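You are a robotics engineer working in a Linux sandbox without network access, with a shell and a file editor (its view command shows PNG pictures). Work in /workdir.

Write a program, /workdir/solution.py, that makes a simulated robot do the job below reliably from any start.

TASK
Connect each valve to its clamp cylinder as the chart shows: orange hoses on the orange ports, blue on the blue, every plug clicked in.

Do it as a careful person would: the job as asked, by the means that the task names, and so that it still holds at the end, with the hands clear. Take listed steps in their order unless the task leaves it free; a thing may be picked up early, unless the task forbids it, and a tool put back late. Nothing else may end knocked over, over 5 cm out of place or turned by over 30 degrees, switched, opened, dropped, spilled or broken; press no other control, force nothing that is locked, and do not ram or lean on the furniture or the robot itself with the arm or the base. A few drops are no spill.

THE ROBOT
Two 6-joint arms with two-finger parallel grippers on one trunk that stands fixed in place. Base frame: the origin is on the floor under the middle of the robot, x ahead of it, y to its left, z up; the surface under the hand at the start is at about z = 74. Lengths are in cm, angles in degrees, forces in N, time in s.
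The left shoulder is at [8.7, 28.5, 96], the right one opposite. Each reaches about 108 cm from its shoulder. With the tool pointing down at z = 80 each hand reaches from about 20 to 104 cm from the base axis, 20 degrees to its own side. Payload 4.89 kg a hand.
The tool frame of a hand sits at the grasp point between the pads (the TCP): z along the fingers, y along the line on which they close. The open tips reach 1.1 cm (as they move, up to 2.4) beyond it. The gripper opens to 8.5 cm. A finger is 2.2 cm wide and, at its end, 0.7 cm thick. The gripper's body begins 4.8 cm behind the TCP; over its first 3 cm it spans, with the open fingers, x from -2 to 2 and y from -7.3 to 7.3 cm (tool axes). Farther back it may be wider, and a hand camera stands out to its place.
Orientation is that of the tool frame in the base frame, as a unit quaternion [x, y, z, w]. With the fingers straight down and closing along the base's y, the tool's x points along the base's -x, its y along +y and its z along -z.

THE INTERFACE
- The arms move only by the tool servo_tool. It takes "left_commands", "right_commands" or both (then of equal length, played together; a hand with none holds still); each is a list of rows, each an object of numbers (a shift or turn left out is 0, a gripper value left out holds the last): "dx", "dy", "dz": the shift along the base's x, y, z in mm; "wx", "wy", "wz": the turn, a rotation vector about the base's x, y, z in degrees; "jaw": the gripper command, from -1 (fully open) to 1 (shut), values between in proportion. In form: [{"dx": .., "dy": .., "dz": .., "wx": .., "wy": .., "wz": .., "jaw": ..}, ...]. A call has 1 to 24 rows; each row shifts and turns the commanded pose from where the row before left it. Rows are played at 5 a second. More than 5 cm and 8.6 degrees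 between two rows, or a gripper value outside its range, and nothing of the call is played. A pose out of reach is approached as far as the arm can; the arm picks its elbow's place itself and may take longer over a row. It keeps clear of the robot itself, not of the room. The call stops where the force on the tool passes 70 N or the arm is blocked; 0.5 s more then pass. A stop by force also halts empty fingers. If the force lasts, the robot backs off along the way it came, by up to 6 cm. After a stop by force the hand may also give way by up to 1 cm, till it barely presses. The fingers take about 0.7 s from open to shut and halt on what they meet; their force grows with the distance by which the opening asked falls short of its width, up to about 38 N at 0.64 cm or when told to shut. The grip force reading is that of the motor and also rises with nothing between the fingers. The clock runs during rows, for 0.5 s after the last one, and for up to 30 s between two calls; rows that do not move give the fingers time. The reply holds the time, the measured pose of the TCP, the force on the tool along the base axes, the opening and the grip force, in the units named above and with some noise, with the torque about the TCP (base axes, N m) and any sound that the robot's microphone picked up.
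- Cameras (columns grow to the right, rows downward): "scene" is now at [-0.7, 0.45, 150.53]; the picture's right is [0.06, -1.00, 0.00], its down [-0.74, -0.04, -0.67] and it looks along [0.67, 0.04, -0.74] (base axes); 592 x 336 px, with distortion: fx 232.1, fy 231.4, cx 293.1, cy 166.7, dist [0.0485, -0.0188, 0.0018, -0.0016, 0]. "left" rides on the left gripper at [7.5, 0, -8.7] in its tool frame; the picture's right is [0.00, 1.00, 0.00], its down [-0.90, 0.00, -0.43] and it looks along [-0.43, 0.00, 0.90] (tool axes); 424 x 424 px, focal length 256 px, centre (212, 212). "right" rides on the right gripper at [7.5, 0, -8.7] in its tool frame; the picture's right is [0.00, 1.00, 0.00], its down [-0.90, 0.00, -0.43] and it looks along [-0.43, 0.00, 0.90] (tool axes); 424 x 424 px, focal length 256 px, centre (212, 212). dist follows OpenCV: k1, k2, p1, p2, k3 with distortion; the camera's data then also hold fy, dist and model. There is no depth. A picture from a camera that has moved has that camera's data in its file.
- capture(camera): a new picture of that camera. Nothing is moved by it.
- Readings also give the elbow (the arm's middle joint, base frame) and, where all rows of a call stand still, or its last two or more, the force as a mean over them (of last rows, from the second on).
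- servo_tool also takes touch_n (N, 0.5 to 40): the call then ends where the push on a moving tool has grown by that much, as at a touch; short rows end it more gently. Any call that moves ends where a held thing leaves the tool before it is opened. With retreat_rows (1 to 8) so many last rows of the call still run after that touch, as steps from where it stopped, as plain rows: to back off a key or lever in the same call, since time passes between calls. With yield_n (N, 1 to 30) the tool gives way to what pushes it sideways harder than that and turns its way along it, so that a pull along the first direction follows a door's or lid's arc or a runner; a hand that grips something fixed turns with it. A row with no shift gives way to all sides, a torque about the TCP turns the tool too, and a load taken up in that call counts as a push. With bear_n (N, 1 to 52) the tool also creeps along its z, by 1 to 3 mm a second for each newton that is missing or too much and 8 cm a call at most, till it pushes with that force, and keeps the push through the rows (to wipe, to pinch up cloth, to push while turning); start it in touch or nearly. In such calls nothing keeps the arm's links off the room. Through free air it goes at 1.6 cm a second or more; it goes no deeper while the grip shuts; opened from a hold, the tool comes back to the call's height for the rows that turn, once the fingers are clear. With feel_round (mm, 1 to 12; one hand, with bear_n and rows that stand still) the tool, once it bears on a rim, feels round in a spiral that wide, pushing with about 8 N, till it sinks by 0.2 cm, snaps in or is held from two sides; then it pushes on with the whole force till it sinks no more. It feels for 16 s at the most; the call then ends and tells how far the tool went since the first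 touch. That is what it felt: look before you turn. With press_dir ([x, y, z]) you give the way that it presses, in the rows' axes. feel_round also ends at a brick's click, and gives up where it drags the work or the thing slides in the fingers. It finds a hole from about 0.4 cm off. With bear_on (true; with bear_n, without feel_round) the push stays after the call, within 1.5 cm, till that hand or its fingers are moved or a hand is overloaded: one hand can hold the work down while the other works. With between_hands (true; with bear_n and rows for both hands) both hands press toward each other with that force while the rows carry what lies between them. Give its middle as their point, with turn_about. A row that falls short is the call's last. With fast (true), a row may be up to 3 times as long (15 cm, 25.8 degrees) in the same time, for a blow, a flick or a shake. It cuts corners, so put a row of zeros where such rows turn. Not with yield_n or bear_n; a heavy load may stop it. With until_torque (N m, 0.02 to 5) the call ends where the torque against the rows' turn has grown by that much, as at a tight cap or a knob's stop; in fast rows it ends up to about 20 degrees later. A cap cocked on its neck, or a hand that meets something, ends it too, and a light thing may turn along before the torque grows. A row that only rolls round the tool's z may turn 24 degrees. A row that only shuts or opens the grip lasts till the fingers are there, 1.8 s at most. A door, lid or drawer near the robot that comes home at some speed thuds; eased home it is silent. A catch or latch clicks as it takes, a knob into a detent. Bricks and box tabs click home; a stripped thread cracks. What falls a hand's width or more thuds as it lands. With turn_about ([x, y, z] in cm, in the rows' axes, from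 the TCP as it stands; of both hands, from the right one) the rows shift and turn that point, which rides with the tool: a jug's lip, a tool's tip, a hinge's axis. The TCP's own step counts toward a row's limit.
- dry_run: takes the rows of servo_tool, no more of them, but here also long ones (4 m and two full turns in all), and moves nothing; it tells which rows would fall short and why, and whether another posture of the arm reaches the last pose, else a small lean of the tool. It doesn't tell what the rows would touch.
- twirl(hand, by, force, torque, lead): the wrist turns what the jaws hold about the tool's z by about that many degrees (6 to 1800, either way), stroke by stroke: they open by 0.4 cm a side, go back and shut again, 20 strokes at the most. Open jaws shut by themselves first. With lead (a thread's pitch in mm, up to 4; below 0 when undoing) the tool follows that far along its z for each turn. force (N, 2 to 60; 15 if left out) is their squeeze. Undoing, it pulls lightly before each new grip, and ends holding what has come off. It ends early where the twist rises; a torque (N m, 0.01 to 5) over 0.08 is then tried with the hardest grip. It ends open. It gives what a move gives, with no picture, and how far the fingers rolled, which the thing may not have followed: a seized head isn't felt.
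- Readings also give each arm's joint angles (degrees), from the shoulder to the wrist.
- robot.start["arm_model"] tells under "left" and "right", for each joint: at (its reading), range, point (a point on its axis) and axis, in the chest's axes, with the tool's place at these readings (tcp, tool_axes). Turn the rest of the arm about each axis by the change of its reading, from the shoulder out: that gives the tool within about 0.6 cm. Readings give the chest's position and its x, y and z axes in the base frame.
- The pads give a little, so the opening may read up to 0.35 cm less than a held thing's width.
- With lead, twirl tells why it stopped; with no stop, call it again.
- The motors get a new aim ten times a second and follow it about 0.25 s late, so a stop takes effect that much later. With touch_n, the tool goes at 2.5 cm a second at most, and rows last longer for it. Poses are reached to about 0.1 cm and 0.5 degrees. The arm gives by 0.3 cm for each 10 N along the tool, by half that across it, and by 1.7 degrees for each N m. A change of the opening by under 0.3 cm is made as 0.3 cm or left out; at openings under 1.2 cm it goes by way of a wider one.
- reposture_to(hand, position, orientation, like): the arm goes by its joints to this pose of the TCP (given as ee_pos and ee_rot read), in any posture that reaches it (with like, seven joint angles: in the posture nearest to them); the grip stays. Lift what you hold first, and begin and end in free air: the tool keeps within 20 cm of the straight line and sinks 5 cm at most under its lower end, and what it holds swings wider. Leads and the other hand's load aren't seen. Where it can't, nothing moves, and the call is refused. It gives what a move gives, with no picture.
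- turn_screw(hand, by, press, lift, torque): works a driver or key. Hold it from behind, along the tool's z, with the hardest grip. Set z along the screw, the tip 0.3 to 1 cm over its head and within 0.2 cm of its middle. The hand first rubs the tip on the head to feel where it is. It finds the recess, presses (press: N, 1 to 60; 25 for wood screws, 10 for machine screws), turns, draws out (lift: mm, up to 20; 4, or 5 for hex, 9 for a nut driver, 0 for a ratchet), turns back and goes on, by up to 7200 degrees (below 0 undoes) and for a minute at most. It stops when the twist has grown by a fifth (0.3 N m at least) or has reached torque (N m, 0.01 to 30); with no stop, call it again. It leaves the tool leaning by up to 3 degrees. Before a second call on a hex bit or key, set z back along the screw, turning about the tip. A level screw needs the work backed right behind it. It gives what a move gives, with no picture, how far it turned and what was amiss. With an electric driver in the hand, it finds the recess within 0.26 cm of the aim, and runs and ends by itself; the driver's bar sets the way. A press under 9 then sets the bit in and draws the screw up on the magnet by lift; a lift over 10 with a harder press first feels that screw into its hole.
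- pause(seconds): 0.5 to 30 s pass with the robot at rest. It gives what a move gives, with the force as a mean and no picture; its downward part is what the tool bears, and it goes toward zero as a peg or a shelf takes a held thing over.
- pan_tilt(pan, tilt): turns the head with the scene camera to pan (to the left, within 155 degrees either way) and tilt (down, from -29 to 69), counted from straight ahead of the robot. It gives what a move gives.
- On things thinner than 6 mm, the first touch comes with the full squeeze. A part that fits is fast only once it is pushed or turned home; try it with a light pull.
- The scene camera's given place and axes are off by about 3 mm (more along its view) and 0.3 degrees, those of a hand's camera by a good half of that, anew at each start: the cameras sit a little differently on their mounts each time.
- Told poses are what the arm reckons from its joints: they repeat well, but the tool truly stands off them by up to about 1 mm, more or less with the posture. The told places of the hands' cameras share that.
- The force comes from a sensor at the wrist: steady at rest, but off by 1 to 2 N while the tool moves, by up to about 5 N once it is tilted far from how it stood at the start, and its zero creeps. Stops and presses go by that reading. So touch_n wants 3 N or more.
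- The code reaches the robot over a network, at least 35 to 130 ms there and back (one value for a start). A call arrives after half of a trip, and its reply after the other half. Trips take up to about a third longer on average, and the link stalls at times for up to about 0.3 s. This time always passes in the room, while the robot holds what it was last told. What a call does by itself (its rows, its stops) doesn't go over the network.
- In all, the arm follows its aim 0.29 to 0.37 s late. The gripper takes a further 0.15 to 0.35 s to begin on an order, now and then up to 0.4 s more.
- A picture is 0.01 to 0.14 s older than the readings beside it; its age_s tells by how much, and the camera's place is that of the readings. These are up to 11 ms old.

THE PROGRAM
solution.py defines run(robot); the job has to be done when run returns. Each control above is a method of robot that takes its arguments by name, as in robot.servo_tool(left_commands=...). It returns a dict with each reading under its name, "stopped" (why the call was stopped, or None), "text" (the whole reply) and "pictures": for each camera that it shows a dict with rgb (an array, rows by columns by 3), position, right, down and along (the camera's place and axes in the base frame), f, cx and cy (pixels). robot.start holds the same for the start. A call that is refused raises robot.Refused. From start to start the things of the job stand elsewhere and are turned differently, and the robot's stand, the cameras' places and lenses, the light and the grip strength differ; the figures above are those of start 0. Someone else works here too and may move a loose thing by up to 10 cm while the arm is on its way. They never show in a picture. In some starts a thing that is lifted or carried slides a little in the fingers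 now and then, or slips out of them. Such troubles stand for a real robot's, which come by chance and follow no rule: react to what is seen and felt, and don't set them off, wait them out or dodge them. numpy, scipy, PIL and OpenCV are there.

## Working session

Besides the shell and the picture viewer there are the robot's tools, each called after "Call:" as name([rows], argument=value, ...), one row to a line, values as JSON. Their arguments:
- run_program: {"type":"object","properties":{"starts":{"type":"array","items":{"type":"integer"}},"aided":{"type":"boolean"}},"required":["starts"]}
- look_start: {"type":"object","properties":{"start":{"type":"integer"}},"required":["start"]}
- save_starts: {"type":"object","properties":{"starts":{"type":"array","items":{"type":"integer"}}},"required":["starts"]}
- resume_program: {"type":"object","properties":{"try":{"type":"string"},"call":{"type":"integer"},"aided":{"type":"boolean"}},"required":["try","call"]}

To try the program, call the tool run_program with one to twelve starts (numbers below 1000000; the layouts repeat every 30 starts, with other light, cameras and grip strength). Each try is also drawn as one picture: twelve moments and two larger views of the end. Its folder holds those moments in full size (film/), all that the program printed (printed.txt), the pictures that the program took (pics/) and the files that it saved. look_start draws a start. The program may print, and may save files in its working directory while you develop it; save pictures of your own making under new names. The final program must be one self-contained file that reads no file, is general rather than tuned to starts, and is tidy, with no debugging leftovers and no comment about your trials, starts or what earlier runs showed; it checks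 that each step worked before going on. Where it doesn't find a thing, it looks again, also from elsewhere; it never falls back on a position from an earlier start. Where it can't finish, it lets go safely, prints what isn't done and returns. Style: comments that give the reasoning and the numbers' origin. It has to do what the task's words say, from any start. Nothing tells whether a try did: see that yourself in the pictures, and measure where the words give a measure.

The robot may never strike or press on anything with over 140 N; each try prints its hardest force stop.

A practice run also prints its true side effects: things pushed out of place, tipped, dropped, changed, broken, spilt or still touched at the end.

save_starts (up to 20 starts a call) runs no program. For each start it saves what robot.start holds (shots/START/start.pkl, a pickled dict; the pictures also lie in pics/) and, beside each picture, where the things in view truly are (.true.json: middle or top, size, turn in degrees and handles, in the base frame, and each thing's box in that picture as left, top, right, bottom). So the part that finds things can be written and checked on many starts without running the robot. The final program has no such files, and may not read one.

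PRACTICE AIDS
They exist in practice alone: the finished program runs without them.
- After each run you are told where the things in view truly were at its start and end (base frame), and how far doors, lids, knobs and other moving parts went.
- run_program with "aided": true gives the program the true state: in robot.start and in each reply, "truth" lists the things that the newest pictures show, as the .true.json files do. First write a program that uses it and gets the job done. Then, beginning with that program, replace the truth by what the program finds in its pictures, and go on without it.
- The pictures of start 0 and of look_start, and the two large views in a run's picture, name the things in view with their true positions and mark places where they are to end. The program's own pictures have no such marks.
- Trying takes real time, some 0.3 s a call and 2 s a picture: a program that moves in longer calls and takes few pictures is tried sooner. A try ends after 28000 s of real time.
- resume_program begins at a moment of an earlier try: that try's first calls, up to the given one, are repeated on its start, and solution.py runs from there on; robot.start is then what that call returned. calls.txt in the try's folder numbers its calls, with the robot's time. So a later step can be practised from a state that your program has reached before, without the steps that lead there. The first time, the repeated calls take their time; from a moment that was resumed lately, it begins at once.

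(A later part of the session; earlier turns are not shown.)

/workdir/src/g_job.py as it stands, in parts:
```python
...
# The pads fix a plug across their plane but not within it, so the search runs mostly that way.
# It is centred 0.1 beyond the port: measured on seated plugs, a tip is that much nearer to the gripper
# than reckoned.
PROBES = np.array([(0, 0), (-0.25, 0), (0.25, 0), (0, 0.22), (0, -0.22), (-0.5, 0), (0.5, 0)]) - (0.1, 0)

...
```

```bash
cd /workdir && cat src/a_geometry.py src/b_arms.py
```

```text
from collections import namedtuple
from contextlib import suppress
from itertools import combinations, islice, permutations, product

import cv2
import numpy as np
from scipy.spatial.transform import Rotation
from scipy.special import expit

# ---------------------------------------------------------------- sizes (cm, degrees)
# The sizes of the parts were measured in the hand cameras' pictures.
TABLE = 74.0                     # given by the task
ORANGE, BLUE = 0, 1
COLOUR_NAMES = ("orange", "blue")

# The rig's frame: origin in the middle of the valves' row of ports, at the ports' top;
# x away from the robot, y to the left. Valves and cylinders count from the left, as
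# they do on the chart. Ports 0 to 7 are the valves', 8 to 15 the cylinders';
# even ones are orange, odd ones blue.
PORTS = np.array([(0, y + side, 0) for y in (11.1, 3.7, -3.7, -11.1) for side in (1.8, -1.8)]
                 + [(x, y, 0) for y in (12, 4, -4, -12) for x in (-9.1, -15.7)], float)
PORT_HEIGHT = 5.0                # over the table
RING_OUTER, RING_INNER, RING_THICK = 1.1, 0.63, 0.35
RIG_LOW, RIG_HIGH = np.array([-24.0, -15.5, -5.0]), np.array([5.0, 15.5, 0.0])
# The chart stands behind the valves' row and leans back.
CHART_BEHIND, CHART_LEAN, CHART_HEIGHT, CHART_HALF = 8.5, 28, 30.5, 21.0

# A plug, from its tip: metal nose and collar, coloured sleeve, metal ferrule, hose.
SLEEVE_RADIUS, SLEEVE_HALF = 0.8, 1.0
TIP_AHEAD = 3.2                  # the tip, from the sleeve's middle
SEAT_DEPTH = 1.4                 # the tip of a plug that has clicked in, under the port's top
PLUG_TOP = 3.7                   # and the end of its ferrule, over the port's top

PAD_HALF, PAD_END = 1.1, 2.35    # the pads in the tool frame, when nearly shut
OPEN = 8.52                      # the widest opening

UP = np.array([0.0, 0.0, 1.0])


class Trouble(Exception):
    """A step has not worked; the job takes stock and goes on from what it finds."""


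class Blocked(Trouble):
    """A move has ended short of its goal."""


class NotSeen(Trouble):
    """A plug is not where it was expected."""


# ---------------------------------------------------------------- geometry
def unit(v):
    return v / np.linalg.norm(v, axis=-1, keepdims=True)


def dot(a, b):
    return np.sum(a * b, axis=-1)


def toward(azimuth):
    """The level direction at that angle from the base's x."""
    a = np.radians(azimuth)
    return np.stack([np.cos(a), np.sin(a), np.zeros_like(a)], -1)


def azimuth_of(v):
    return np.degrees(np.arctan2(v[..., 1], v[..., 0]))


def wrap(angle):
    return (angle + 180) % 360 - 180


def angle_between(a, b):
    return np.degrees(np.arccos(np.clip(dot(unit(a), unit(b)), -1, 1)))


def yawed(azimuth):
    return Rotation.from_euler("z", azimuth, degrees=True).as_matrix()


def attitude(azimuth, tilt, bank=0.0):
    """Tool axes with the camera's side toward azimuth and the gripper leaning that way by tilt."""
    angles = np.stack(np.broadcast_arrays(azimuth, tilt, bank + 180.0), -1)
    return Rotation.from_euler("ZYX", angles, degrees=True).as_matrix()


def frame(z, x):
    """Axes with that z, and with x as near to the given one as it can be."""
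    z = unit(z)
    x = unit(x - z * dot(x, z))
    return np.column_stack([x, np.cross(z, x), z])


class Pose(namedtuple("Pose", "p R")):
    """A frame's origin and its axes (the columns of R), in the base frame."""

    def place(self, local):
        return self.p + np.asarray(local) @ self.R.T

    def local(self, point):
        return (np.asarray(point) - self.p) @ self.R

    def shifted(self, step):
        return Pose(self.p + step, self.R)

    def backed(self, distance):
        return self.shifted(-distance * self.R[:, 2])

    def at_height(self, z):
        return self.shifted((z - self.p[2]) * UP)


class Plug(namedtuple("Plug", "centre axis")):
    """The middle of a plug's sleeve and the direction of its tip."""

    @property
    def tip(self):
        return self.centre + TIP_AHEAD * self.axis

    def seen_from(self, pose):
        return Plug(pose.local(self.centre), self.axis @ pose.R)

    def carried_by(self, pose):
        return Plug(pose.place(self.centre), pose.R @ self.axis)


def standing(tip):
    return Plug(tip + TIP_AHEAD * UP, -UP)


def grip_for(slant, depth, ahead=0.0):
    """Where a plug is to lie in the tool frame.

    It is slanted against the fingers, so that its hose passes the gripper's body and the
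    hand's camera sees it from the side; a slant below zero has the tip point away from the
    camera. Its axis runs `depth` inside the pads' rear corner. Their front corner is 1.35
    before the sleeve's middle, or by `ahead` more: 1.35 leaves it 0.45 over the port when
    the plug is home.
    """
    s, c = np.sin(np.radians(abs(slant))), np.cos(np.radians(slant))
    axis, across, mirror = np.array([s, 0, c]), np.array([c, 0, -s]), (np.sign(slant), 1, 1)
    along = PAD_HALF * s + PAD_END * c - 1.35 - ahead
    aside = -PAD_HALF * c - PAD_END * s + depth
    return Plug((along * axis + aside * across) * mirror, axis * mirror)


HANGING_GRIP = grip_for(40, 1.25)
# Where the free plug comes to rest when the held one points down and the hose bends toward x. The hose
# keeps the plane of its bend; the plug's weight draws it to 7.5 aside and 9.2 lower, leaning by 9 degrees.
USUAL_HANG = Plug(np.array([7.5, 0, -9.2]), unit(np.array([-0.16, 0, -1])))


def pose_for(grip, plug, side):
    """The tool pose that puts a plug held as `grip` at `plug`, with the gripper toward `side`."""
    R = frame(plug.axis, side) @ frame(grip.axis, -UP).T
    return Pose(plug.centre - R @ grip.centre, R)


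def box_distance(points, low, high):
    return np.linalg.norm(np.maximum(np.maximum(low - points, points - high), 0), axis=-1)


# ---------------------------------------------------------------- the arms
# Spheres (x, y, z, radius; tool frame) round the gripper behind its fingers, as the other
# hand's camera shows it: camera and stalk, cable box, finger linkages, body and wrist.
GRIPPER = np.array([(7.5, 0, -8.7, 2.1), (5, 0, -10.5, 1.3), (-3.8, 0, -8.5, 2.0),
                    (0, 3.6, -4, 2.2), (0, -3.6, -4, 2.2), (0, 0, -8.5, 3.9),
                    (0, 0, -13, 4.0), (0, 0, -18, 4.2)])
# Their radii, and those of the spheres that stand for the wrist's three joints, the elbow and the forearm.
RADII = np.r_[GRIPPER[:, 3], 6, 8.5, 6, 7, 7, 5, 5, 5]
CAMERA = np.array([7.5, 0, -8.7])
CAMERA_TILT = 25.4               # between the camera's view and the fingers


class Hand:
    """One arm: its geometry, its camera's correction, and the plug that it holds."""

    def __init__(self, name, start):
        self.name = name
        self.side = 1 if name == "left" else -1
        self.lens_shift = np.zeros(3)    # the camera's true place from its told one, along its own axes
        self.grip = None         # the held plug, in the tool frame
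        self.turn = 0.0          # with that plug tip down: the gripper's lean, from the way the hose bends
        self.hang = None         # and where the hose's other plug then hangs, as in USUAL_HANG
        self.sure = False        # whether that grip is good for plugging in
        model = start["arm_model"][name]
        # Of the seven joints listed, the third is fixed.
        joints = np.delete(np.array(model["point"], float), 2, 0) + start["chest position"]
        normal = unit(np.array(model["axis"][1], float))
        tcp = np.array(model["tcp"]) + start["chest position"]
        roll_axis, bend_axis = (unit(np.array(model["axis"][i], float)) for i in (6, 5))
        centre = joints[4] + bend_axis * dot(joints[5] - joints[4], bend_axis)

        def span(a, b):
            return np.linalg.norm(np.cross(b - a, normal))

        self.shoulder = joints[0]
        self.upper, self.fore = span(joints[1], joints[2]), span(joints[2], joints[3])
        self.knuckle = span(joints[3], centre)
        self.offset = dot(centre - joints[0], normal)
        self.length = abs(dot(tcp - centre, roll_axis))

    def posture(self, p, R):
        """For many tool poses: the arm's heading, how far (degrees) its joints stay from their
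        limits and from singular postures, and the centres of the spheres round its links."""
        centre = p - self.length * R[:, :, 2]
        arm = centre - self.shoulder
        level = np.maximum(np.hypot(arm[:, 0], arm[:, 1]), abs(self.offset))
        heading = azimuth_of(arm) - np.degrees(np.arcsin(self.offset / level))
        ahead, normal = toward(heading), toward(heading + 90)
        knuckle = unit(np.cross(R[:, :, 2], normal))
        wrist = centre - self.knuckle * knuckle
        fore_end = wrist - self.offset * normal
        reach = np.linalg.norm(fore_end - self.shoulder, axis=1)
        line = unit(fore_end - self.shoulder)
        along = (self.upper ** 2 - self.fore ** 2 + reach ** 2) / (2 * reach)
        out = np.sqrt(np.maximum(self.upper ** 2 - along ** 2, 0))
        elbow = self.shoulder + along[:, None] * line + out[:, None] * np.cross(line, normal)
        fold = np.degrees(np.arccos(np.clip(
            (reach ** 2 - self.upper ** 2 - self.fore ** 2) / (2 * self.upper * self.fore), -1, 1)))
        bend = angle_between(R[:, :, 2], normal)
        roll = angle_between(R[:, :, 0], -knuckle)
        slack = np.min([fold - 15, 155 - fold, bend - 20, 160 - bend, 170 - roll,
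                        dot(line, ahead) * 90], axis=0)
        links = [centre, wrist, fore_end, elbow, elbow + self.offset * normal]
        links += [fore_end + (elbow - fore_end) * k / 4 for k in (1, 2, 3)]
        return heading, slack, np.concatenate([p[:, None] + GRIPPER[:, :3] @ R.transpose(0, 2, 1), np.stack(links, 1)], 1)

    def angles(self, pose):
        """Azimuth, tilt and bank. The roll joint ends where the camera's side points along the
        arm, so the azimuth is counted from there: between two such, the wrist never winds up."""
        azimuth, tilt, bank = Rotation.from_matrix(pose.R).as_euler("ZYX", degrees=True)
        heading = self.posture(pose.p[None], pose.R[None])[0][0]
        return np.array([heading + (azimuth - heading) % 360, tilt, wrap(bank - 180)])

    def path(self, a, b, shares):
        """Positions and axes at those shares of the way from pose a to pose b."""
        first, last, s = self.angles(a), self.angles(b), np.asarray(shares)[:, None]
        return a.p + s * (b.p - a.p), attitude(*(first + s * (last - first)).T)

    def sweep(self, *poses, samples=8):
        """The joints' least slack and the links' spheres on the way through those poses."""
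        legs = [self.path(a, b, np.linspace(0, 1, samples)) for a, b in zip(poses, poses[1:])]
        p, R = map(np.concatenate, zip(*legs)) if legs else (poses[0].p[None], poses[0].R[None])
        _, slack, centres = self.posture(p, R)
        return slack.min(), centres


def camera_pose(position, azimuth, tilt):
    """The tool pose that puts its camera at that position."""
    R = attitude(azimuth, tilt)
    return Pose(np.asarray(position) - R @ CAMERA, R)


def jaw_command(gap):
    return float(1 - 2 * gap / OPEN)


def rows_along(p, R):
    """The rows that lead through those positions and axes."""
    turns = Rotation.from_matrix(R[1:] @ R[:-1].transpose(0, 2, 1)).as_rotvec(degrees=True)
    return [dict(zip(("dx", "dy", "dz", "wx", "wy", "wz"), map(float, row)))
            for row in np.c_[10 * np.diff(p, axis=0), turns]]


class Driver:
    """Plays moves on the robot and keeps its latest readings."""

    def __init__(self, robot):
        self.robot = robot
        self.now = robot.start
        self.sounds = []
        self.left, self.right = self.hands = [Hand(name, robot.start) for name in ("left", "right")]

    def other(self, hand):
        return self.right if hand is self.left else self.left

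    def reading(self, hand, name):
        return np.array(self.now[f"{hand.name}_{name}"], float)

    def pose(self, hand):
        return Pose(self.reading(hand, "ee_pos"), Rotation.from_quat(self.reading(hand, "ee_rot")).as_matrix())

    def holds(self, hand):
        return abs(self.reading(hand, "finger_gap") - 2 * SLEEVE_RADIUS) < 0.3

    def held(self, hand):
        return hand.grip.carried_by(self.pose(hand))

    def note(self, reply):
        self.now = reply
        if reply.get("heard"):
            self.sounds.append(str(reply["heard"]))

    def heard(self, *words):
        """Whether such a sound has come since it was last asked for."""
        found = [sound for sound in self.sounds if any(word in sound for word in words)]
        self.sounds = [sound for sound in self.sounds if sound not in found]
        return bool(found)

    def play(self, rows, **options):
        """One call with {hand: rows}; tells why it stopped, if it did."""
        try:
            self.note(self.robot.servo_tool(**{f"{hand.name}_commands": r for hand, r in rows.items()}, **options))
        except self.robot.Refused as refusal:
            raise Blocked(f"a move was refused: {refusal}") from refusal
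        for hand in self.hands:
            if hand.grip is not None and not self.holds(hand):
                hand.grip = None
                raise Trouble(f"the plug slipped out of the {hand.name} hand")
        return self.now["stopped"]

    def move(self, goals, step=4.8, jaw=None, **options):
        """Brings {hand: pose} there together, at up to `step` cm a row. Each call starts and ends
        gently, so that a hanging hose swings little; that puts its top speed at 1.5 times the mean."""
        starts = {hand: self.pose(hand) for hand in goals}
        rows_needed = 1.5 * max(max(np.linalg.norm(goal.p - starts[hand].p) / step,
                                    np.linalg.norm(hand.angles(goal) - hand.angles(starts[hand])) / 8.0)
                                for hand, goal in goals.items())
        calls = max(1, int(np.ceil(rows_needed / 24)))
        t = np.linspace(0, 1, max(2, int(np.ceil(rows_needed / calls))) + 1)
        for call in range(calls):
            rows, ends = {}, {}
            for hand, goal in goals.items():
                p, R = hand.path(starts[hand], goal, (call + t * t * (3 - 2 * t)) / calls)
                rows[hand], ends[hand] = rows_along(p, R), p[-1]
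                if jaw is not None:
                    rows[hand][0]["jaw"] = jaw_command(jaw)
            stopped = self.play(rows, **options)
            short = max(np.linalg.norm(self.pose(hand).p - end) for hand, end in ends.items())
            if stopped or short > 1.0:
                raise Blocked(f"a move ended early: {stopped or 'out of reach'}")

    def move_toward(self, goals, **options):
        """Like move, for goals that need not be reached. Hands that hinder each other go one by one."""
        try:
            self.move(goals, **options)
        except Blocked:
            for hand in goals if len(goals) > 1 else ():
                with suppress(Blocked):
                    self.move({hand: goals[hand]}, **options)

    def would_reach(self, hand, *poses):
        """Asks the robot, which also knows its trunk and shoulders, about the way through up to six poses."""
        rows = [row for a, b in zip((self.pose(hand),) + poses, poses)
                for row in rows_along(*hand.path(a, b, np.linspace(0, 1, 5)))]
        try:
            return "fall short" not in self.robot.dry_run(**{f"{hand.name}_commands": rows})["text"]
        except self.robot.Refused:
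            return False

    def open_to(self, hands, gap):
        self.play({hand: [{"jaw": jaw_command(gap)}] for hand in hands})

    def picture(self, camera):
        return View(self.robot.capture(camera=camera)["pictures"][camera])

    def look(self, hand):
        view = self.picture(hand.name)
        view.position += hand.lens_shift @ view.axes
        return view
```

```bash
cd /workdir && cat src/c_view.py src/d_vision.py
```

```text
# ---------------------------------------------------------------- pictures
COLOURED = 0.2                   # the least that a colour map shows on a part of that colour


class View:
    """A picture with its camera, and for each colour a map of how strongly it shows."""

    def __init__(self, picture):
        self.position = np.array(picture["position"], float)
        self.axes = np.array([picture[k] for k in ("right", "down", "along")], float)
        self.focal = np.array([picture["f"], picture.get("fy", picture["f"])])
        self.middle = np.array([picture["cx"], picture["cy"]]) - 0.5     # from corners to pixel centres
        self.dist = picture.get("dist")
        self.rgb = np.asarray(picture["rgb"], np.float32)
        red, _, blue = np.moveaxis(self.rgb, 2, 0)
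        # Red less blue, as a share of the brightness: about 0.5 on the orange parts, -0.4 on the
        # blue ones and under 0.15 on bench and metal. The 40 keeps the grain of dark parts out,
        # and the cap at 380 keeps highlights from washing the colour out.
        warmth = (red - blue) / (np.minimum(self.rgb.sum(2), 380) + 40)
        self.colour = (warmth, -warmth)
        # The plain difference blends evenly across a blurred edge, so edges are placed by that.
        self.contrast = (red - blue, blue - red)

    def project(self, points):
        c = (np.asarray(points) - self.position) @ self.axes.T
        x, y = np.moveaxis(c[..., :2] / np.maximum(c[..., 2:], 1e-3), -1, 0)
        if self.dist is not None:
            k1, k2, p1, p2, k3 = self.dist
            r2 = np.minimum(x * x + y * y, 3.0)       # the lens model holds only within the picture
            gain = 1 + r2 * (k1 + r2 * (k2 + r2 * k3))
            x, y = (x * gain + 2 * p1 * x * y + p2 * (r2 + 2 * x * x),
                    y * gain + p1 * (r2 + 2 * y * y) + 2 * p2 * x * y)
        return np.stack([x, y], -1) * self.focal + self.middle

    def rays(self, pixels):
        """Directions through pixels of a hand's camera, which has no distortion."""
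        xy = (np.asarray(pixels, float) - self.middle) / self.focal
        return unit(np.concatenate([xy, np.ones_like(xy[..., :1])], -1) @ self.axes)

    def sample(self, image, pixels, outside=0.0):
        flat = np.clip(pixels, -1e4, 1e4).astype(np.float32).reshape(-1, pixels.shape[-2], 2)
        values = cv2.remap(image, flat, None, cv2.INTER_LINEAR, borderValue=outside)
        return values.reshape(pixels.shape[:-1] + image.shape[2:])

    def shade(self, colour, points):
        return self.sample(self.colour[colour], self.project(points))

    def edges(self, colour, pixels, normals, reach):
        """How far along each normal, within reach, the colour ends; and where it clearly does."""
        steps = np.arange(-reach - 1.5, reach + 1.6, 0.5)
        level = self.sample(self.contrast[colour], pixels[:, None] + steps[:, None] * normals[:, None])
        drop = level[:, :-4] - level[:, 4:]
        rows, peak = np.arange(len(drop)), 1 + drop[:, 1:-1].argmax(1)
        before, top, after = (drop[rows, peak + k] for k in (-1, 0, 1))
        shift = steps[peak + 2] + 0.25 * (after - before) / np.maximum(2 * top - before - after, 1e-3)
        inside, outside = (self.sample(self.colour[colour], pixels + (shift + k)[:, None] * normals, 1.0)
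                           for k in (-2, 2.5))
        return shift, (top >= np.maximum(before, after)) & (inside > COLOURED) & (outside < inside - 0.12)


def finger_skew(view):
    """How far to the right (cm) of a hand camera's middle the fingers' plane of symmetry shows.
    Their tips are 12.5 cm from the lens and fill rows 245 to 300."""
    band = cv2.GaussianBlur(np.log(view.rgb[245:300].sum(2) + 30), (0, 0), 1.0)
    slope = np.tanh(cv2.Sobel(band, cv2.CV_32F, 1, 0) / 1.5)
    shifts = np.arange(-16, 17)
    match = np.array([-(slope * np.roll(slope[:, ::-1], shift, 1))[:, 60:-60].sum() for shift in shifts])
    best = 1 + match[1:-1].argmax()
    before, top, after = match[best - 1:best + 2]
    return (shifts[best] + np.clip(0.5 * (after - before) / (2 * top - before - after), -1, 1)) / 2 * 12.5 / view.focal[0]


def grid(low, high, z, pitch):
    """Points on a level plane; the first index runs along x."""
    x, y = (np.arange(a, b, pitch) for a, b in zip(low, high))
    return np.stack(np.broadcast_arrays(x[:, None], y[None, :], z), -1)


def rig_pose(x, y, z, yaw):
    return Pose(np.array([x, y, z]), Rotation.from_euler("z", yaw, degrees=True).as_matrix())


def spot_rig(view):
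    """The rig's rough pose, by laying the pattern of its 16 rings over the bench; or None."""
    pitch = 0.25
    plane = grid((25, -60), (120, 60), TABLE + PORT_HEIGHT, pitch)
    warmth = view.shade(ORANGE, plane)
    spots = cv2.GaussianBlur(warmth, (0, 0), 0.6 / pitch) - cv2.GaussianBlur(warmth, (0, 0), 1.8 / pitch)
    spots = np.tanh(spots / 0.15)                     # no single ring may outweigh the others
    best = (0.35, None)                               # a full match scores 0.55 to 0.75
    for yaw in range(-30, 31):
        cells = np.round(rig_pose(0, 0, 0, yaw).place(PORTS)[:, :2] / pitch).astype(int)
        score = sum((-1) ** k * np.roll(spots, tuple(-cell), (0, 1)) for k, cell in enumerate(cells)) / 16
        at = np.unravel_index(score.argmax(), score.shape)
        if score[at] > best[0]:
            best = (score[at], rig_pose(*plane[at], yaw))
    return best[1]


def chart_points(rig, across, up):
    lean = np.radians(CHART_LEAN)
    return rig.place(np.stack(np.broadcast_arrays(
        CHART_BEHIND + up * np.sin(lean), across, up * np.cos(lean) - PORT_HEIGHT), -1))


def read_chart(view, rig):
    """For each valve the cylinder that the chart's lines lead to, and how far to the left of the
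    rig's middle the chart stands; None if that isn't plain."""
    pitch = 0.125
    flat = grid((0, -35), (32, 35), 0, pitch)
    warmth = view.shade(ORANGE, chart_points(rig, flat[..., 1], flat[..., 0]))
    spots = cv2.GaussianBlur(warmth, (0, 0), 0.35 / pitch) - cv2.GaussianBlur(warmth, (0, 0), 1.2 / pitch)
    # Two rows of four boxes, each with an orange dot and, to its right, a blue one.
    layout = {(row, box, colour): np.round(np.array([-9.65 * row, -8.95 * box - 2.85 * colour]) / pitch).astype(int)
              for row, box, colour in product(range(2), range(4), range(2))}
    # The chart may be turned a little, so each dot is allowed 0.6 cm of play.
    near = [cv2.dilate(sign * spots, np.ones((11, 11))) + sign * spots for sign in (1, -1)]
    score = sum(np.roll(np.tanh(near[key[2]] / 0.3), tuple(-cell), (0, 1)) for key, cell in layout.items())
    corner = np.array(np.unravel_index(score.argmax(), score.shape))
    window = np.array(list(product(range(-7, 8), repeat=2)))
    dots = {}
    for key, cell in layout.items():
        cells = (corner + cell + window) % spots.shape
        dots[key] = cells[np.argmax((-1) ** key[2] * spots[tuple(cells.T)])]
    # A line drops 1.6 cm from a valve's dot, runs straight across, and drops 1.6 cm to the cylinder's.
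    stub = np.array([1.6 / pitch, 0])
    thin = warmth - cv2.medianBlur(((warmth + 1) * 127).astype(np.uint8), 21) / 127 + 1
    drawn = np.zeros((4, 4))
    for valve, cylinder, colour in product(range(4), range(4), range(2)):
        line = np.linspace(dots[0, valve, colour] - stub, dots[1, cylinder, colour] + stub, 60)
        ink = cv2.dilate((-1) ** colour * thin, np.ones((3, 3)))
        drawn[valve, cylinder] += np.mean(ink[tuple(np.round(line).astype(int).T % np.array(ink.shape)[:, None])] > 0.05) / 2
    links = max(permutations(range(4)), key=lambda order: drawn[range(4), order].sum())
    middle = np.mean([flat[tuple(cell)][1] for cell in dots.values()])
    return (links, middle) if drawn[range(4), links].min() > 0.7 else None


Fit = namedtuple("Fit", "values spread seen")


def fit_outlines(outline, views, spread, reaches, play=0.1):
    """Fits a model to the colour edges in some views.

    outline(values, view) gives for points on the model's outline their colours, places,
    tangents and outward directions. The values start at zero and are held there by `spread`.
    Each view may also be shifted by about `play` pixels, and its edges may lie a little outward
    or inward, as shading and blur make them. Returns the values, their remaining spread, and
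    for each view which of the points were seen where the model puts them.
    """
    count = len(spread)
    spread = np.r_[spread, np.tile([play, play, 0.3], len(views))]
    x = np.zeros(len(spread))

    def misses(x):
        out = []
        for view, extra, (targets, normals, _) in zip(views, x[count:].reshape(-1, 3), found):
            pixels = view.project(outline(x[:count], view)[1]) + extra[:2]
            out.append(dot(pixels - targets, normals) + extra[2])
        return out

    for reach in reaches:
        found = []
        for view, extra in zip(views, x[count:].reshape(-1, 3)):
            colours, points, tangents, outward = outline(x[:count], view)
            pixels = view.project(points)
            normals = unit(view.project(points + 0.01 * tangents) - pixels)[:, ::-1] * (1, -1)
            normals *= np.sign(dot(view.project(points + 0.01 * outward) - pixels, normals))[:, None]
            pixels += extra[:2]
            shift, clear = np.zeros(len(points)), np.zeros(len(points), bool)
            for colour in np.unique(colours):
                its = colours == colour
                shift[its], clear[its] = view.edges(colour, pixels[its], normals[its], reach)
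            found.append((pixels + np.where(clear, shift, 0)[:, None] * normals, normals, clear))
        clear = np.concatenate([f[2] for f in found])
        # Gauss-Newton; edges far from the model, which belong to other things, count less and less.
        for scale in reach * np.array([1, 0.5, 0.3, 0.2]):
            miss = np.concatenate(misses(x))
            slopes = np.array([np.concatenate(misses(x + step)) - miss for step in np.diag(spread * 1e-3)]).T * 1e3
            weight = clear / (1 + (miss / scale) ** 2) ** 2 / 0.4 ** 2       # an edge is good to 0.4 pixels
            normal = slopes.T @ (weight[:, None] * slopes) + np.eye(len(x))
            x -= spread * np.linalg.solve(normal, slopes.T @ (weight * miss) + x / spread)
    seen = [f[2] & (np.abs(miss) < 1.0) for f, miss in zip(found, misses(x))]
    return Fit(x[:count], (spread * np.sqrt(np.diag(np.linalg.inv(normal))))[:count], seen)


def fit_rig(view, rig, shift, turn, reaches):
    """The rig's pose, from its rings, if it is within about `shift` and `turn` of the given one;
    and the share of each ring's outline that was seen."""
    outward = toward(np.arange(0, 360, 15.0) + 7.5)
    tangents = np.cross(UP, outward)
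    # The outer edge of a ring is its foot on the near side and its top on the far side.
    near = dot(outward, unit(view.position - rig.place(PORTS))[:, None]) > 0

    def moved(values):
        return rig_pose(*(rig.p + values[:3]), azimuth_of(rig.R[:, 0]) + values[3])

    def outline(values, _):
        centres = moved(values).place(PORTS)[:, None]
        points = np.concatenate([centres + RING_OUTER * outward - RING_THICK * near[..., None] * UP,
                                 centres + RING_INNER * outward], 1)
        return (np.repeat(np.arange(16) % 2, points.shape[1]), points.reshape(-1, 3),
                np.tile(tangents, (32, 1)), np.tile(np.r_[outward, -outward], (16, 1)))

    # A hand camera's axes are off by about 0.15 degrees, which is 0.7 pixels.
    fit = fit_outlines(outline, [view], [shift, shift, min(shift, 0.3), turn], reaches, play=0.7)
    return moved(fit.values), fit.seen[0].reshape(16, -1).mean(1)


def sleeve_outline(plug, colour, view):
    """The sleeve's two sides and the rim where it meets the collar. Its rear end is left out:
    that face is now lit and now in shadow, so its edge can't be relied on."""
    side = unit(np.cross(plug.axis, plug.centre - view.position))
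    facing = np.cross(plug.axis, side)
    lengthwise = np.linspace(-0.82, 0.82, 12)[:, None] * plug.axis
    s, c = (f(np.radians(np.linspace(-55, 55, 12)))[:, None] for f in (np.sin, np.cos))
    points = np.r_[lengthwise + SLEEVE_RADIUS * side, lengthwise - SLEEVE_RADIUS * side,
                   SLEEVE_HALF * plug.axis + SLEEVE_RADIUS * (s * side + c * facing)]
    tangents = np.r_[np.tile(plug.axis, (24, 1)), c * side - s * facing]
    return np.full(36, colour), plug.centre + points, tangents, np.repeat([side, -side, plug.axis], 12, 0)


def fit_plug(views, colour, guess, shift, turn, reaches=(6, 3, 2)):
    """A plug's pose from its sleeve's outline in some views; None unless each of them shows it.
    `shift` (along the base's axes) and `turn` (sideways, and up or down) tell how good the guess is."""
    axes = frame(guess.axis, np.cross(guess.axis, UP) + 1e-6)

    def moved(values):
        return Plug(guess.centre + values[:3], unit(axes @ np.r_[values[3:], 1]))

    fit = fit_outlines(lambda values, view: sleeve_outline(moved(values), colour, view), views,
                       np.r_[np.broadcast_to(shift, 3), np.radians(np.broadcast_to(turn, 2))], reaches)
    return moved(fit.values) if min(seen.reshape(3, -1).mean(1).min() for seen in fit.seen) > 0.45 else None


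# What a plug looks like, as points on it and beside it: (along its axis, across it, toward the camera).
# It is coloured on the sleeve and the hose; not so on the ferrule between them, on collar and nose,
# and beside them all. Each of these marks has to be found, at least in part.
PLUG_MARKS = (
    (1, [(along, across, 0.6) for along, across in product((-0.65, 0, 0.65), (-0.5, 0, 0.5))]),
    (1, [(along, 0, 0.3) for along in (-2.4, -2.7, -3.0)]),
    (-1, [(-1.5, 0, 0.45), (-1.7, 0, 0.45)]),
    (-1, [(1.45, across, 0.6) for across in (-0.5, 0, 0.5)] + [(2.5, 0, 0.3), (2.9, 0, 0.3)]),
    (-1, list(product((-0.6, 0, 0.6), (-1.15, 1.15), [0]))),
    (-1, list(product((-1.6, -2.4, -3.0), (-0.7, 0.7), [0]))))


def spot_plugs(view, colour, point, normal, axes):
    """Plugs of a colour whose sleeves lie about in that plane and point along one of `axes`."""
    rays = view.rays(np.stack(np.meshgrid(*map(np.arange, view.rgb.shape[1::-1])), -1))
    reach = dot(point - view.position, normal) / np.minimum(dot(rays, normal), -1e-3)
    # A point in a sleeve can be 0.5 cm from every edge; a hose's radius is only 0.3.
    thick = cv2.distanceTransform((view.colour[colour] > COLOURED).astype(np.uint8), cv2.DIST_L2, 5)
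    cores = (thick * reach * dot(rays, view.axes[2]) / view.focal[0] > 0.5) & (reach < 60)
    centres = view.position + rays[cores] * reach[cores, None]
    centres = centres[np.unique(np.round(centres / 0.2), axis=0, return_index=True)[1]]
    scored = []
    for centre in centres:
        sides = unit(np.cross(axes, centre - view.position))
        frames = np.stack([axes, sides, np.cross(axes, sides)], 1)
        score = np.prod([np.mean(expit(sign * (view.shade(colour, centre + np.array(spots) @ frames) - COLOURED) / 0.04), 1)
                         for sign, spots in PLUG_MARKS], 0)
        scored.append((score.max(), Plug(centre, axes[score.argmax()])))
    plugs = []
    for score, plug in sorted(scored, key=lambda entry: -entry[0]):
        if score > 0.25 and all(np.linalg.norm(plug.centre - other.centre) > 1.4 for other in plugs):
            plugs.append(plug)
    return plugs


def plug_near(view, colour, guess, within):
    """The plug that a view shows about where it is guessed to lie or hang; or None."""
    if guess.axis[2] > -0.7:
        normal, shift, turn = UP, (0.5, 0.5, 0.1), (8, 3)
    else:
        normal, shift, turn = unit(view.position - guess.centre), 0.7, 8
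    turns = Rotation.from_rotvec(np.arange(-40, 41, 4)[:, None] * normal, degrees=True)
    spotted = spot_plugs(view, colour, guess.centre, normal, turns.apply(guess.axis))
    for plug in sorted(spotted, key=lambda plug: np.linalg.norm(plug.centre - guess.centre)):
        plug = fit_plug([view], colour, plug, shift, turn)
        if plug is not None and np.linalg.norm(plug.centre - guess.centre) < within:
            return plug
    return None


def plugs_in_space(views, colour, around):
    """Plugs within about 10 cm of that point's distance from the cameras, seen in two of the views."""
    spotted = []
    for view in views:
        normal = -view.axes[2]
        axes = toward(np.arange(0, 360, 6.0)) @ view.axes
        spotted.append([(view, plug) for nearer in (9, 4.5, 0, -6)
                        for plug in spot_plugs(view, colour, around + nearer * normal, normal, axes)])
    for first, second in combinations(spotted, 2):
        for (view_a, a), (view_b, b) in product(first, second):
            rays = unit(np.array([a.centre - view_a.position, b.centre - view_b.position]))
            reach = np.linalg.lstsq(rays.T * (1, -1), view_b.position - view_a.position, rcond=None)[0]
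            points = np.array([view_a.position, view_b.position]) + reach[:, None] * rays
            if np.linalg.norm(points[0] - points[1]) < 1.0:
                # Each view gives a plane that holds the plug's axis.
                axis = unit(np.cross(np.cross(rays[0], a.axis), np.cross(rays[1], b.axis)) + 1e-9)
                guess = Plug(points.mean(0), axis * np.sign(dot(axis, a.axis)))
                plug = fit_plug([view_a, view_b], colour, guess, 0.5, 15, (4, 3, 2))
                if plug is not None:
                    yield plug


def shows_seated(view, colour, port):
    """Whether a view from aside and above shows a sleeve just where that of a seated plug would be.
    A plug that has come unlatched stands 0.8 higher and shows its collar at the lowest points."""
    centre = standing(port - SEAT_DEPTH * UP).centre
    rim = SLEEVE_RADIUS * toward(azimuth_of(view.position - centre) + np.array([-30, 0, 30]))
    points = centre + rim[:, None] + np.array([-0.6, 0, 0.6])[:, None] * UP
    return view.shade(colour, points).min() > COLOURED
```

```bash
cd /workdir && cat src/y_debug.py src/z_faults.py lf build.sh; cat t20.py
```

```text
# ======== debugging layer
import json as _json, traceback as _tb, time as _time
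np.set_printoptions(precision=2, suppress=True, linewidth=200)
_LOG = []
_J = [None]
_TRUTH = [None]
def _log(*a):
    j = _J[0]
    _LOG.append("%6.1f " % (j.now.get("time_s", 0) if j else 0) + " ".join(map(str, a)))
    open("log.txt", "a").write(_LOG[-1] + "\n")
def _fmt(x):
    if isinstance(x, Hand): return x.name
    if isinstance(x, View): return "view"
    if isinstance(x, dict): return "{" + ",".join(_fmt(k) + ":" + _fmt(v) for k, v in x.items()) + "}"
    if isinstance(x, Loose): return "Loose(%s,%d,side%d,w%d,x%d)" % (_fmt(x.plug), x.colour, x.side, x.whole, x.crosses)
    if isinstance(x, Grasp): return "Grasp(%.1f,slant%d,%s,%.1f)" % (x.cost, round(np.degrees(np.arcsin(x.grip.axis[0]))), x.grip.centre, x.opening)
    if isinstance(x, Pick): return "Pick(%.1f,%s)" % (x.cost, ",".join(map(_fmt, x[1:4])))
    if isinstance(x, list) and x and isinstance(x[0], (Pose, dict)): return "[%d]" % len(x)
    if isinstance(x, Pose): return "P" + str(x.p)
    if isinstance(x, Plug): return "Plug%s%s" % (x.centre, x.axis)
    if isinstance(x, (tuple, list)): return "(" + ",".join(map(_fmt, x)) + ")"
    if isinstance(x, (float, np.floating)): return "%.2f" % x
    return str(x)
def _trace(name, args=True, res=False):
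    if not hasattr(Job, name): return
    f = getattr(Job, name)
    def g(self, *a, **k):
        _J[0] = self
        _log(name, _fmt(a) if args else "")
        try:
            r = f(self, *a, **k)
        except Trouble as e:
            if not getattr(e, "_told", 0): _log("  TROUBLE in", name, ":", e); e._told = 1
            raise
        if res: _log("  ->", _fmt(r))
        return r
    setattr(Job, name, g)
for _n in ("pick", "hand_over", "connect", "let_go", "recover", "set_down", "take", "unplug", "free_hands"): _trace(_n, False)
_pi0 = Job.plug_in
def _pi(self, hand, end, port):
    _log("plug_in", hand.name, _fmt(end), "port off", self.room.rig.local(port) - PORTS[end.port])
    _pi0(self, hand, end, port)
    F = np.array([toward(end.lean), toward(end.lean + 90), UP]).T
    _log("  SEAT", hand.name, "slant%d" % round(np.degrees(np.arcsin(hand.grip.axis[0]))), (self.held(hand).tip - port) @ F)
Job.plug_in = _pi
_trace("plug_in", False)
for _n in ("search", "plan_hand_over"): _trace(_n, False, True)
_fh0 = Job.find_hang
def _fh(self, holder):
    r = _fh0(self, holder); _log("find_hang", r, _fmt(holder.hang), "turn %.0f" % holder.turn, _true_free(self, holder)); return r
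Job.find_hang = _fh
def _things():
    t = _TRUTH[0]
    return [] if not t else t["things"] if isinstance(t, dict) else t
def _true_free(self, holder):
    h = self.held(holder); c = h.centre + 0.7 * h.axis
    ps = sorted((np.array(t["centre"]) - c for t in _things() if COLOUR_NAMES[self.colour] + " hose plug" in t["name"]), key=np.linalg.norm)
    return "true plugs rel " + " ".join(str(p.round(1)) for p in ps[:2])
_pic0 = Driver.picture
def _pic(self, camera):
    r = self.robot.capture(camera=camera)
    _TRUTH[0] = r.get("truth")
    return View(r["pictures"][camera])
Driver.picture = _pic
def _true_err(self, hand):
    if not _TRUTH[0] or hand.grip is None: return ""
    h = self.held(hand); c = h.centre + 0.7 * h.axis
    ps = [np.array(t["centre"]) for t in (_TRUTH[0]["things"] if isinstance(_TRUTH[0], dict) else _TRUTH[0]) if "plug" in t["name"]]
    if not ps: return ""
    p = min(ps, key=lambda p: np.linalg.norm(p - c))
    F = frame(h.axis, self.pose(hand).R[:, 0])
    return "true(out,y,along)=%s" % ((p - c) @ F)
_tk0 = Job.take
def _tk(self, hand, guess, *a):
    _tk0(self, hand, guess, *a)
    _log("  grip", hand.name, _fmt(hand.grip), "gap %.2f %.0fN" % (self.reading(hand, "finger_gap"), self.reading(hand, "grip_force")), "off", self.held(hand).centre - guess.centre, "axis", self.held(hand).axis)
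Job.take = _tk
_fp0 = Job.find_port
def _fp(self, hand, i):
    r = _fp0(self, hand, i); _log("  hover", hand.name, "F", self.reading(hand, "wrist_force"), _true_err(self, hand)); return r
Job.find_port = _fp
_mv0 = Driver.move
def _mv(self, goals, *a, **k):
    try: return _mv0(self, goals, *a, **k)
    except Blocked as e:
        if "touch_n" not in k: _log("  BLOCKED", {h.name: (g.p - self.pose(h).p).round(1).tolist() for h, g in goals.items()}, " ".join(self.now.get("text", "").split())[:330])
        raise
Driver.move = _mv
_st0 = Job.step
class _Stop(Exception): pass
_LIMIT = 1400
def _st(self):
    if self.now.get("time_s", 0) > _LIMIT: raise _Stop("time")
    return _st0(self)
Job.step = _st
_in0 = Job.inspect
def _in(self):
    before = set(self.room.seated); _log("inspect"); _in0(self); _log("  INSPECT unseen", before - self.room.seated)
Job.inspect = _in
_play0 = Driver.play
def _play(self, rows, **o):
    r = _play0(self, rows, **o)
    if r or o or self.now.get("heard"):
        for h in rows:
            _log("   play", h.name, o if len(str(o)) < 70 else list(o), "|", r and r.replace(": the force on the tool changed by as much as was asked; the commanded pose now lies on the row's line, as far along as the tool got", " touch"), "|", self.now.get("heard") or "", "F", self.reading(h, "wrist_force"),
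                 "tip %s" % self.room.rig.local(self.held(h).tip) if h.grip is not None else "tcp %s" % self.pose(h).p)
    return r
Driver.play = _play
_run0 = run
def run(robot):
    try:
        _run0(robot)
    except Exception as e:
        _log(_tb.format_exc()); print("EXC", repr(e))
        for c in ("scene", "left", "right"): robot.capture(camera=c)
    print("done", len(_J[0].done()), "sounds", _J[0].sounds)


# ======== fault injection (practice only)
_FAULTY = [False]; _FIRED = set()
def _due(self, name, count):
    if _FAULTY[0] and name not in _FIRED and len(self.done()) == count:
        _FIRED.add(name); _log("FAULT", name); return True
_pk1 = Job.pick
def _pk(self):
    _pk1(self)
    if _due(self, "drop after pick", 1): self.open_to(self.holders(), 4.0)
Job.pick = _pk
_pi1 = Job.plug_in
def _pi2(self, hand, end, port):
    second = any(e.port in self.room.seated for e in self.ends.values())
    if not second and _due(self, "slip at hover", 3): self.open_to([hand], 3.0)
    if second and _due(self, "second slips", 5): self.open_to([hand], 3.0)
    if second and _due(self, "second fails", 2):
        hand.sure = False; self.failed_ends.append((hand, end)); raise Trouble("injected")
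    _pi1(self, hand, end, port)
Job.plug_in = _pi2
_cn1 = Job.connect
def _cn(self):
    if _due(self, "lay down", 0): return self.free_hands()
    _cn1(self)
Job.connect = _cn
_run1 = run
def run(robot):
    global _LIMIT
    _FAULTY[0] = round(robot.start["left_ee_pos"][0], 2) in _WITH
    _LIMIT = 2200 if _FAULTY[0] else 1600
    _run1(robot)
_WITH = (61.5, 63.21, 53.12, 52.93)
#!/bin/sh
# lf RUN t0 t1
awk -v a=$2 -v b=$3 '$1>=a && $1<=b' /workdir/runs/$1/log.txt | sed "s/  */ /g; s/{'touch_n': /t/; s/stopped in row /r/; s/ (right hand)//; s/ (left hand)//; s/ true(out,y,along).*//; s/play //; s/\['bear_n', 'press_dir', 'turn_about'\]/wig/" | grep -v -E "^ ?[0-9.]+ (plug_in|take|choose|plan_hand_over) *$" | cut -c1-${4:-170}
#!/bin/sh
cd /workdir; cat src/[a-h]_*.py $1 > solution.py
# offline smoke test with a fake robot that follows the rows; pictures from an earlier run
from off import *
import pickle,time
import solution
from solution import *
class Fake:
    class Refused(Exception): pass
    def __init__(s,k):
        s.start=pickle.load(open(f'shots/{k}/start.pkl','rb')); s.now={k:v for k,v in s.start.items() if k!='pictures'}; s.now['time_s']=0
    def dry_run(s,**k):
        assert all(len(r)<=24 for r in k.values()); return {'text':'every row is in reach'}
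    def servo_tool(s,**k):
        n=s.now=dict(s.now); n['stopped']=None; n['heard']=None
        for h in('left','right'):
            rows=k.get(h+'_commands',[]); assert len(rows)<=24
            for r in rows:
                d=np.array([r.get(a,0) for a in('dx','dy','dz')]); w=np.array([r.get(a,0) for a in('wx','wy','wz')]); assert np.linalg.norm(d)<=50 and np.linalg.norm(w)<=8.6,(d,w)
                if k.get('touch_n')==19: d=d*.56; n['heard']='snap'; n['stopped']='touch'
                n[h+'_ee_pos']=np.array(n[h+'_ee_pos'])+d/10; n[h+'_ee_rot']=(Rotation.from_rotvec(w,degrees=True)*Rotation.from_quat(n[h+'_ee_rot'])).as_quat()
                if 'jaw' in r: n[h+'_finger_gap']=max(1.6,(1-r['jaw'])/2*8.52)
        n['time_s']+=.6+.2*max(len(k.get(h+'_commands',[])) for h in('left','right'))
        return n
SB=survey_bench
for s in map(int,sys.argv[1:]):
    if os.path.exists('log.txt'): os.remove('log.txt')
    j=Job(Fake(s)); solution._J[0]=j; j.room=Room(rig_pose(*RIG[s],79,0)); loose=[]
    links,m=read_chart(View(pic(pics(f'013_start{s}','left')[2])),j.room.rig); j.room.chart=(m-21,m+21); j.order=Order(j.room,j.hands,links)
    for h in j.hands: loose+=survey_bench(View(pic(pics(f'013_start{s}',h.name)[1])),j.room.rig)
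    j.go_home(j.hands); j.look=lambda h:h; j.loose=loose
    solution.survey_bench=lambda h,r:[l for l in j.left_over if (l.plug.centre[1]>RIG[s][1])==(h.side>0)]
    solution.plug_near=lambda v,c,g,w:g; F=solution.fit_plug; solution.fit_plug=lambda v,c,g,*a:g; j.find_port=lambda h,i:j.room.port(i); solution.shows_seated=lambda *a:True
    j.left_over=loose; p0=j.pick
    def pick(): p0(); j.left_over=j.loose
    j.pick=pick; t=time.time(); j.work(); print(s,RIG[s],len(loose),'done',len(j.done()),j.now['time_s'],round(time.time()-t,1))
    print('  ',*[re.sub(r'.*Pick\(([-\d.]+),Loose.*\],(\d),side(-?1),(w.),(x.)\),(.)[a-z]+,Grasp\(([0-9.]+),slant(-?\d+).*\n',r'\6\2\4\5(\1,\8)',l) for l in open('log.txt') if 'Pick' in l])
    solution.fit_plug=F
```

```bash
cd /workdir && cp -r src src_027 && python - <<'E'
s=open('src/g_job.py').read()
s=s.replace("""# It is centred 0.1 beyond the port: measured on seated plugs, a tip is that much nearer to the gripper
# than reckoned.
""","").replace("(-0.5, 0), (0.5, 0)]) - (0.1, 0)","(-0.5, 0), (0.5, 0)])").replace("PROBES = np.array([(0, 0), (-0.25, 0), (0.25, 0), (0, 0.22), (0, -0.22), (-0.5, 0), (0.5, 0)])","PROBES = ((0, 0), (-0.25, 0), (0.25, 0), (0, 0.22), (0, -0.22), (-0.5, 0), (0.5, 0))")
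open('src/g_job.py','w').write(s)
E
./lf 027_start38 880 1400 200
```

```text
 887.5 right t5} | None | F [ 0. -1.1 0.4] tcp [ 48.69 -21.37 86.46]
 889.0 grip right Plug[-0.14 0. 1.66][0.64 0. 0.77] gap 1.64 38N off [ 1.72 -0.21 -0.52] axis [-0. 0.16 -0.99]
 889.0 connect 
 898.2 hover left F [ 0. -2.3 -0.7]
 898.2 hover right F [ 0. -0.3 0.2]
 898.2 plug_in right (6,270,0) port off [-0.03 -0.07 -0.03]
 903.8 right t19} | r16 touch | snap F [ 1. -0.1 -8.5] tip [-0.03 -9.29 -1.41]
 903.8 SEAT right slant40 [-0.08 0.01 -1.38]
 903.8 plug_in left (10,180,4) port off [ 0.04 0.08 -0.07]
 908.9 left t19} | r15 touch | F [ 0.2 -1.8 -0.4] tip [-9.05 4.07 -0.89]
 911.5 left t30} | r10 touch | snap F [-2.6 -1.5 0.2] tip [-9.06 4.08 -1.3 ]
 911.5 SEAT left slant40 [ 0. -0. -1.23]
 911.5 let_go 
 926.6 pick 
 926.6 search 
 974.9 TROUBLE in search : no loose hose is in reach
 974.9 recover 
 974.9 pick 
 974.9 search 
1024.0 TROUBLE in search : no loose hose is in reach
1024.0 recover 
1024.0 pick 
1024.0 search 
1072.4 TROUBLE in search : no loose hose is in reach
1072.4 recover 
1072.4 pick 
1072.4 search 
1120.2 -> Pick(21.3,Loose(Plug[55.34 9.58 74.8 ][ 0.27 0.96 -0.01],1,side-1,w1,x0),left,Grasp(20.4,slant78,[-0.17 0. 1.83],2.1))
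1134.7 left t5} | r7 touch | F [ 0. -0.8 -0.9] tcp [54.73 10. 78.03]
1140.4 left t5} | r5 touch | F [0.1 1.4 0.1] tcp [54.75 9.96 77.63]
1146.6 left t10} | r4 touch | F [-0.3 -1.2 0.5] tcp [54.85 9.87 77.69]
1146.6 TROUBLE in take : a move ended early: r4: the force on the tool changed by as much as was asked; the commanded pose now lies on the row's line, as far along as the tool got
1146.6 recover 
1146.6 let_go 
1161.9 pick 
1161.9 search 
1208.0 -> Pick(23.1,Loose(Plug[56.04 10.26 74.8 ][0.57 0.82 0.01],1,side-1,w1,x0),left,Grasp(15.7,slant78,[-0.17 0. 1.83],2.1))
1223.8 left t5} | None | F [-1. -0.8 2.8] tcp [55.5 10.52 76.85]
1225.1 grip left Plug[-0.22 0. 2.06][ 0.98 -0. 0.21] gap 1.64 38N off [-0.08 0.17 0. ] axis [ 0.57 0.82 -0.01]
1233.5 hand_over 
1233.5 TROUBLE in plan_hand_over : there is no room to hand the hose over
1233.5 recover 
1233.5 hand_over 
1233.5 TROUBLE in plan_hand_over : there is no room to hand the hose over
1233.5 recover 
1233.5 hand_over 
1233.5 TROUBLE in plan_hand_over : there is no room to hand the hose over
1233.5 recover 
1233.5 hand_over 
1233.5 TROUBLE in plan_hand_over : there is no room to hand the hose over
1233.5 recover 
1233.5 hand_over 
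1233.5 free_hands 
1233.5 set_down 
1254.0 let_go 
1262.4 pick 
1262.4 search 
1262.4 -> Pick(0.3,Loose(Plug[36.18 27.74 74.8 ][-0.99 0.16 -0. ],1,side1,w1,x0),right,Grasp(0.1,slant42,[-0.5 0. 1.97],3.2))
1275.8 right t5} | None | F [-2.1 -1.1 -0.7] tcp [37.36 27.62 76.65]
1277.1 grip right Plug[-0.45 0. 1.99][0.67 0. 0.74] gap 1.64 38N off [0.03 0.05 0.17] axis [-0.99 0.15 -0.01]
1288.0 hand_over 
1288.0 -> ((225,135,135,0.24),[1],Plug[44.31 -7.41 86. ][ 0.11 -0.11 -0.99])
1300.0 TROUBLE in take : the plug is not where it should be
1300.0 recover 
1300.0 let_go 
1312.1 hand_over 
1336.2 find_hang False None turn 90 true plugs rel [-0. 0.1 -0.1] [ 3. 0.9 -0.8]
1336.2 free_hands 
1336.2 set_down 
1365.4 let_go 
1373.6 pick 
1373.6 search 
1373.6 -> Pick(2.0,Loose(Plug[ 67.05 -43.32 74.8 ][-1. 0.08 0.02],1,side-1,w1,x0),right,Grasp(0.1,slant42,[-0.5 0. 1.97],3.2))
1384.5 right t5} | None | F [-2. -1.6 -0.5] tcp [ 68.11 -43.42 76.45]
1386.2 grip right Plug[-0.47 -0. 1.94][ 0.67 -0. 0.74] gap 1.64 38N off [-0.05 0.02 -0.01] axis [-0.99 0.11 -0.01]
1396.2 hand_over 
1396.2 -> ((315,45,45,1.87),[1],Plug[49.61 -1.41 86. ][-0.11 -0.11 -0.99])
```

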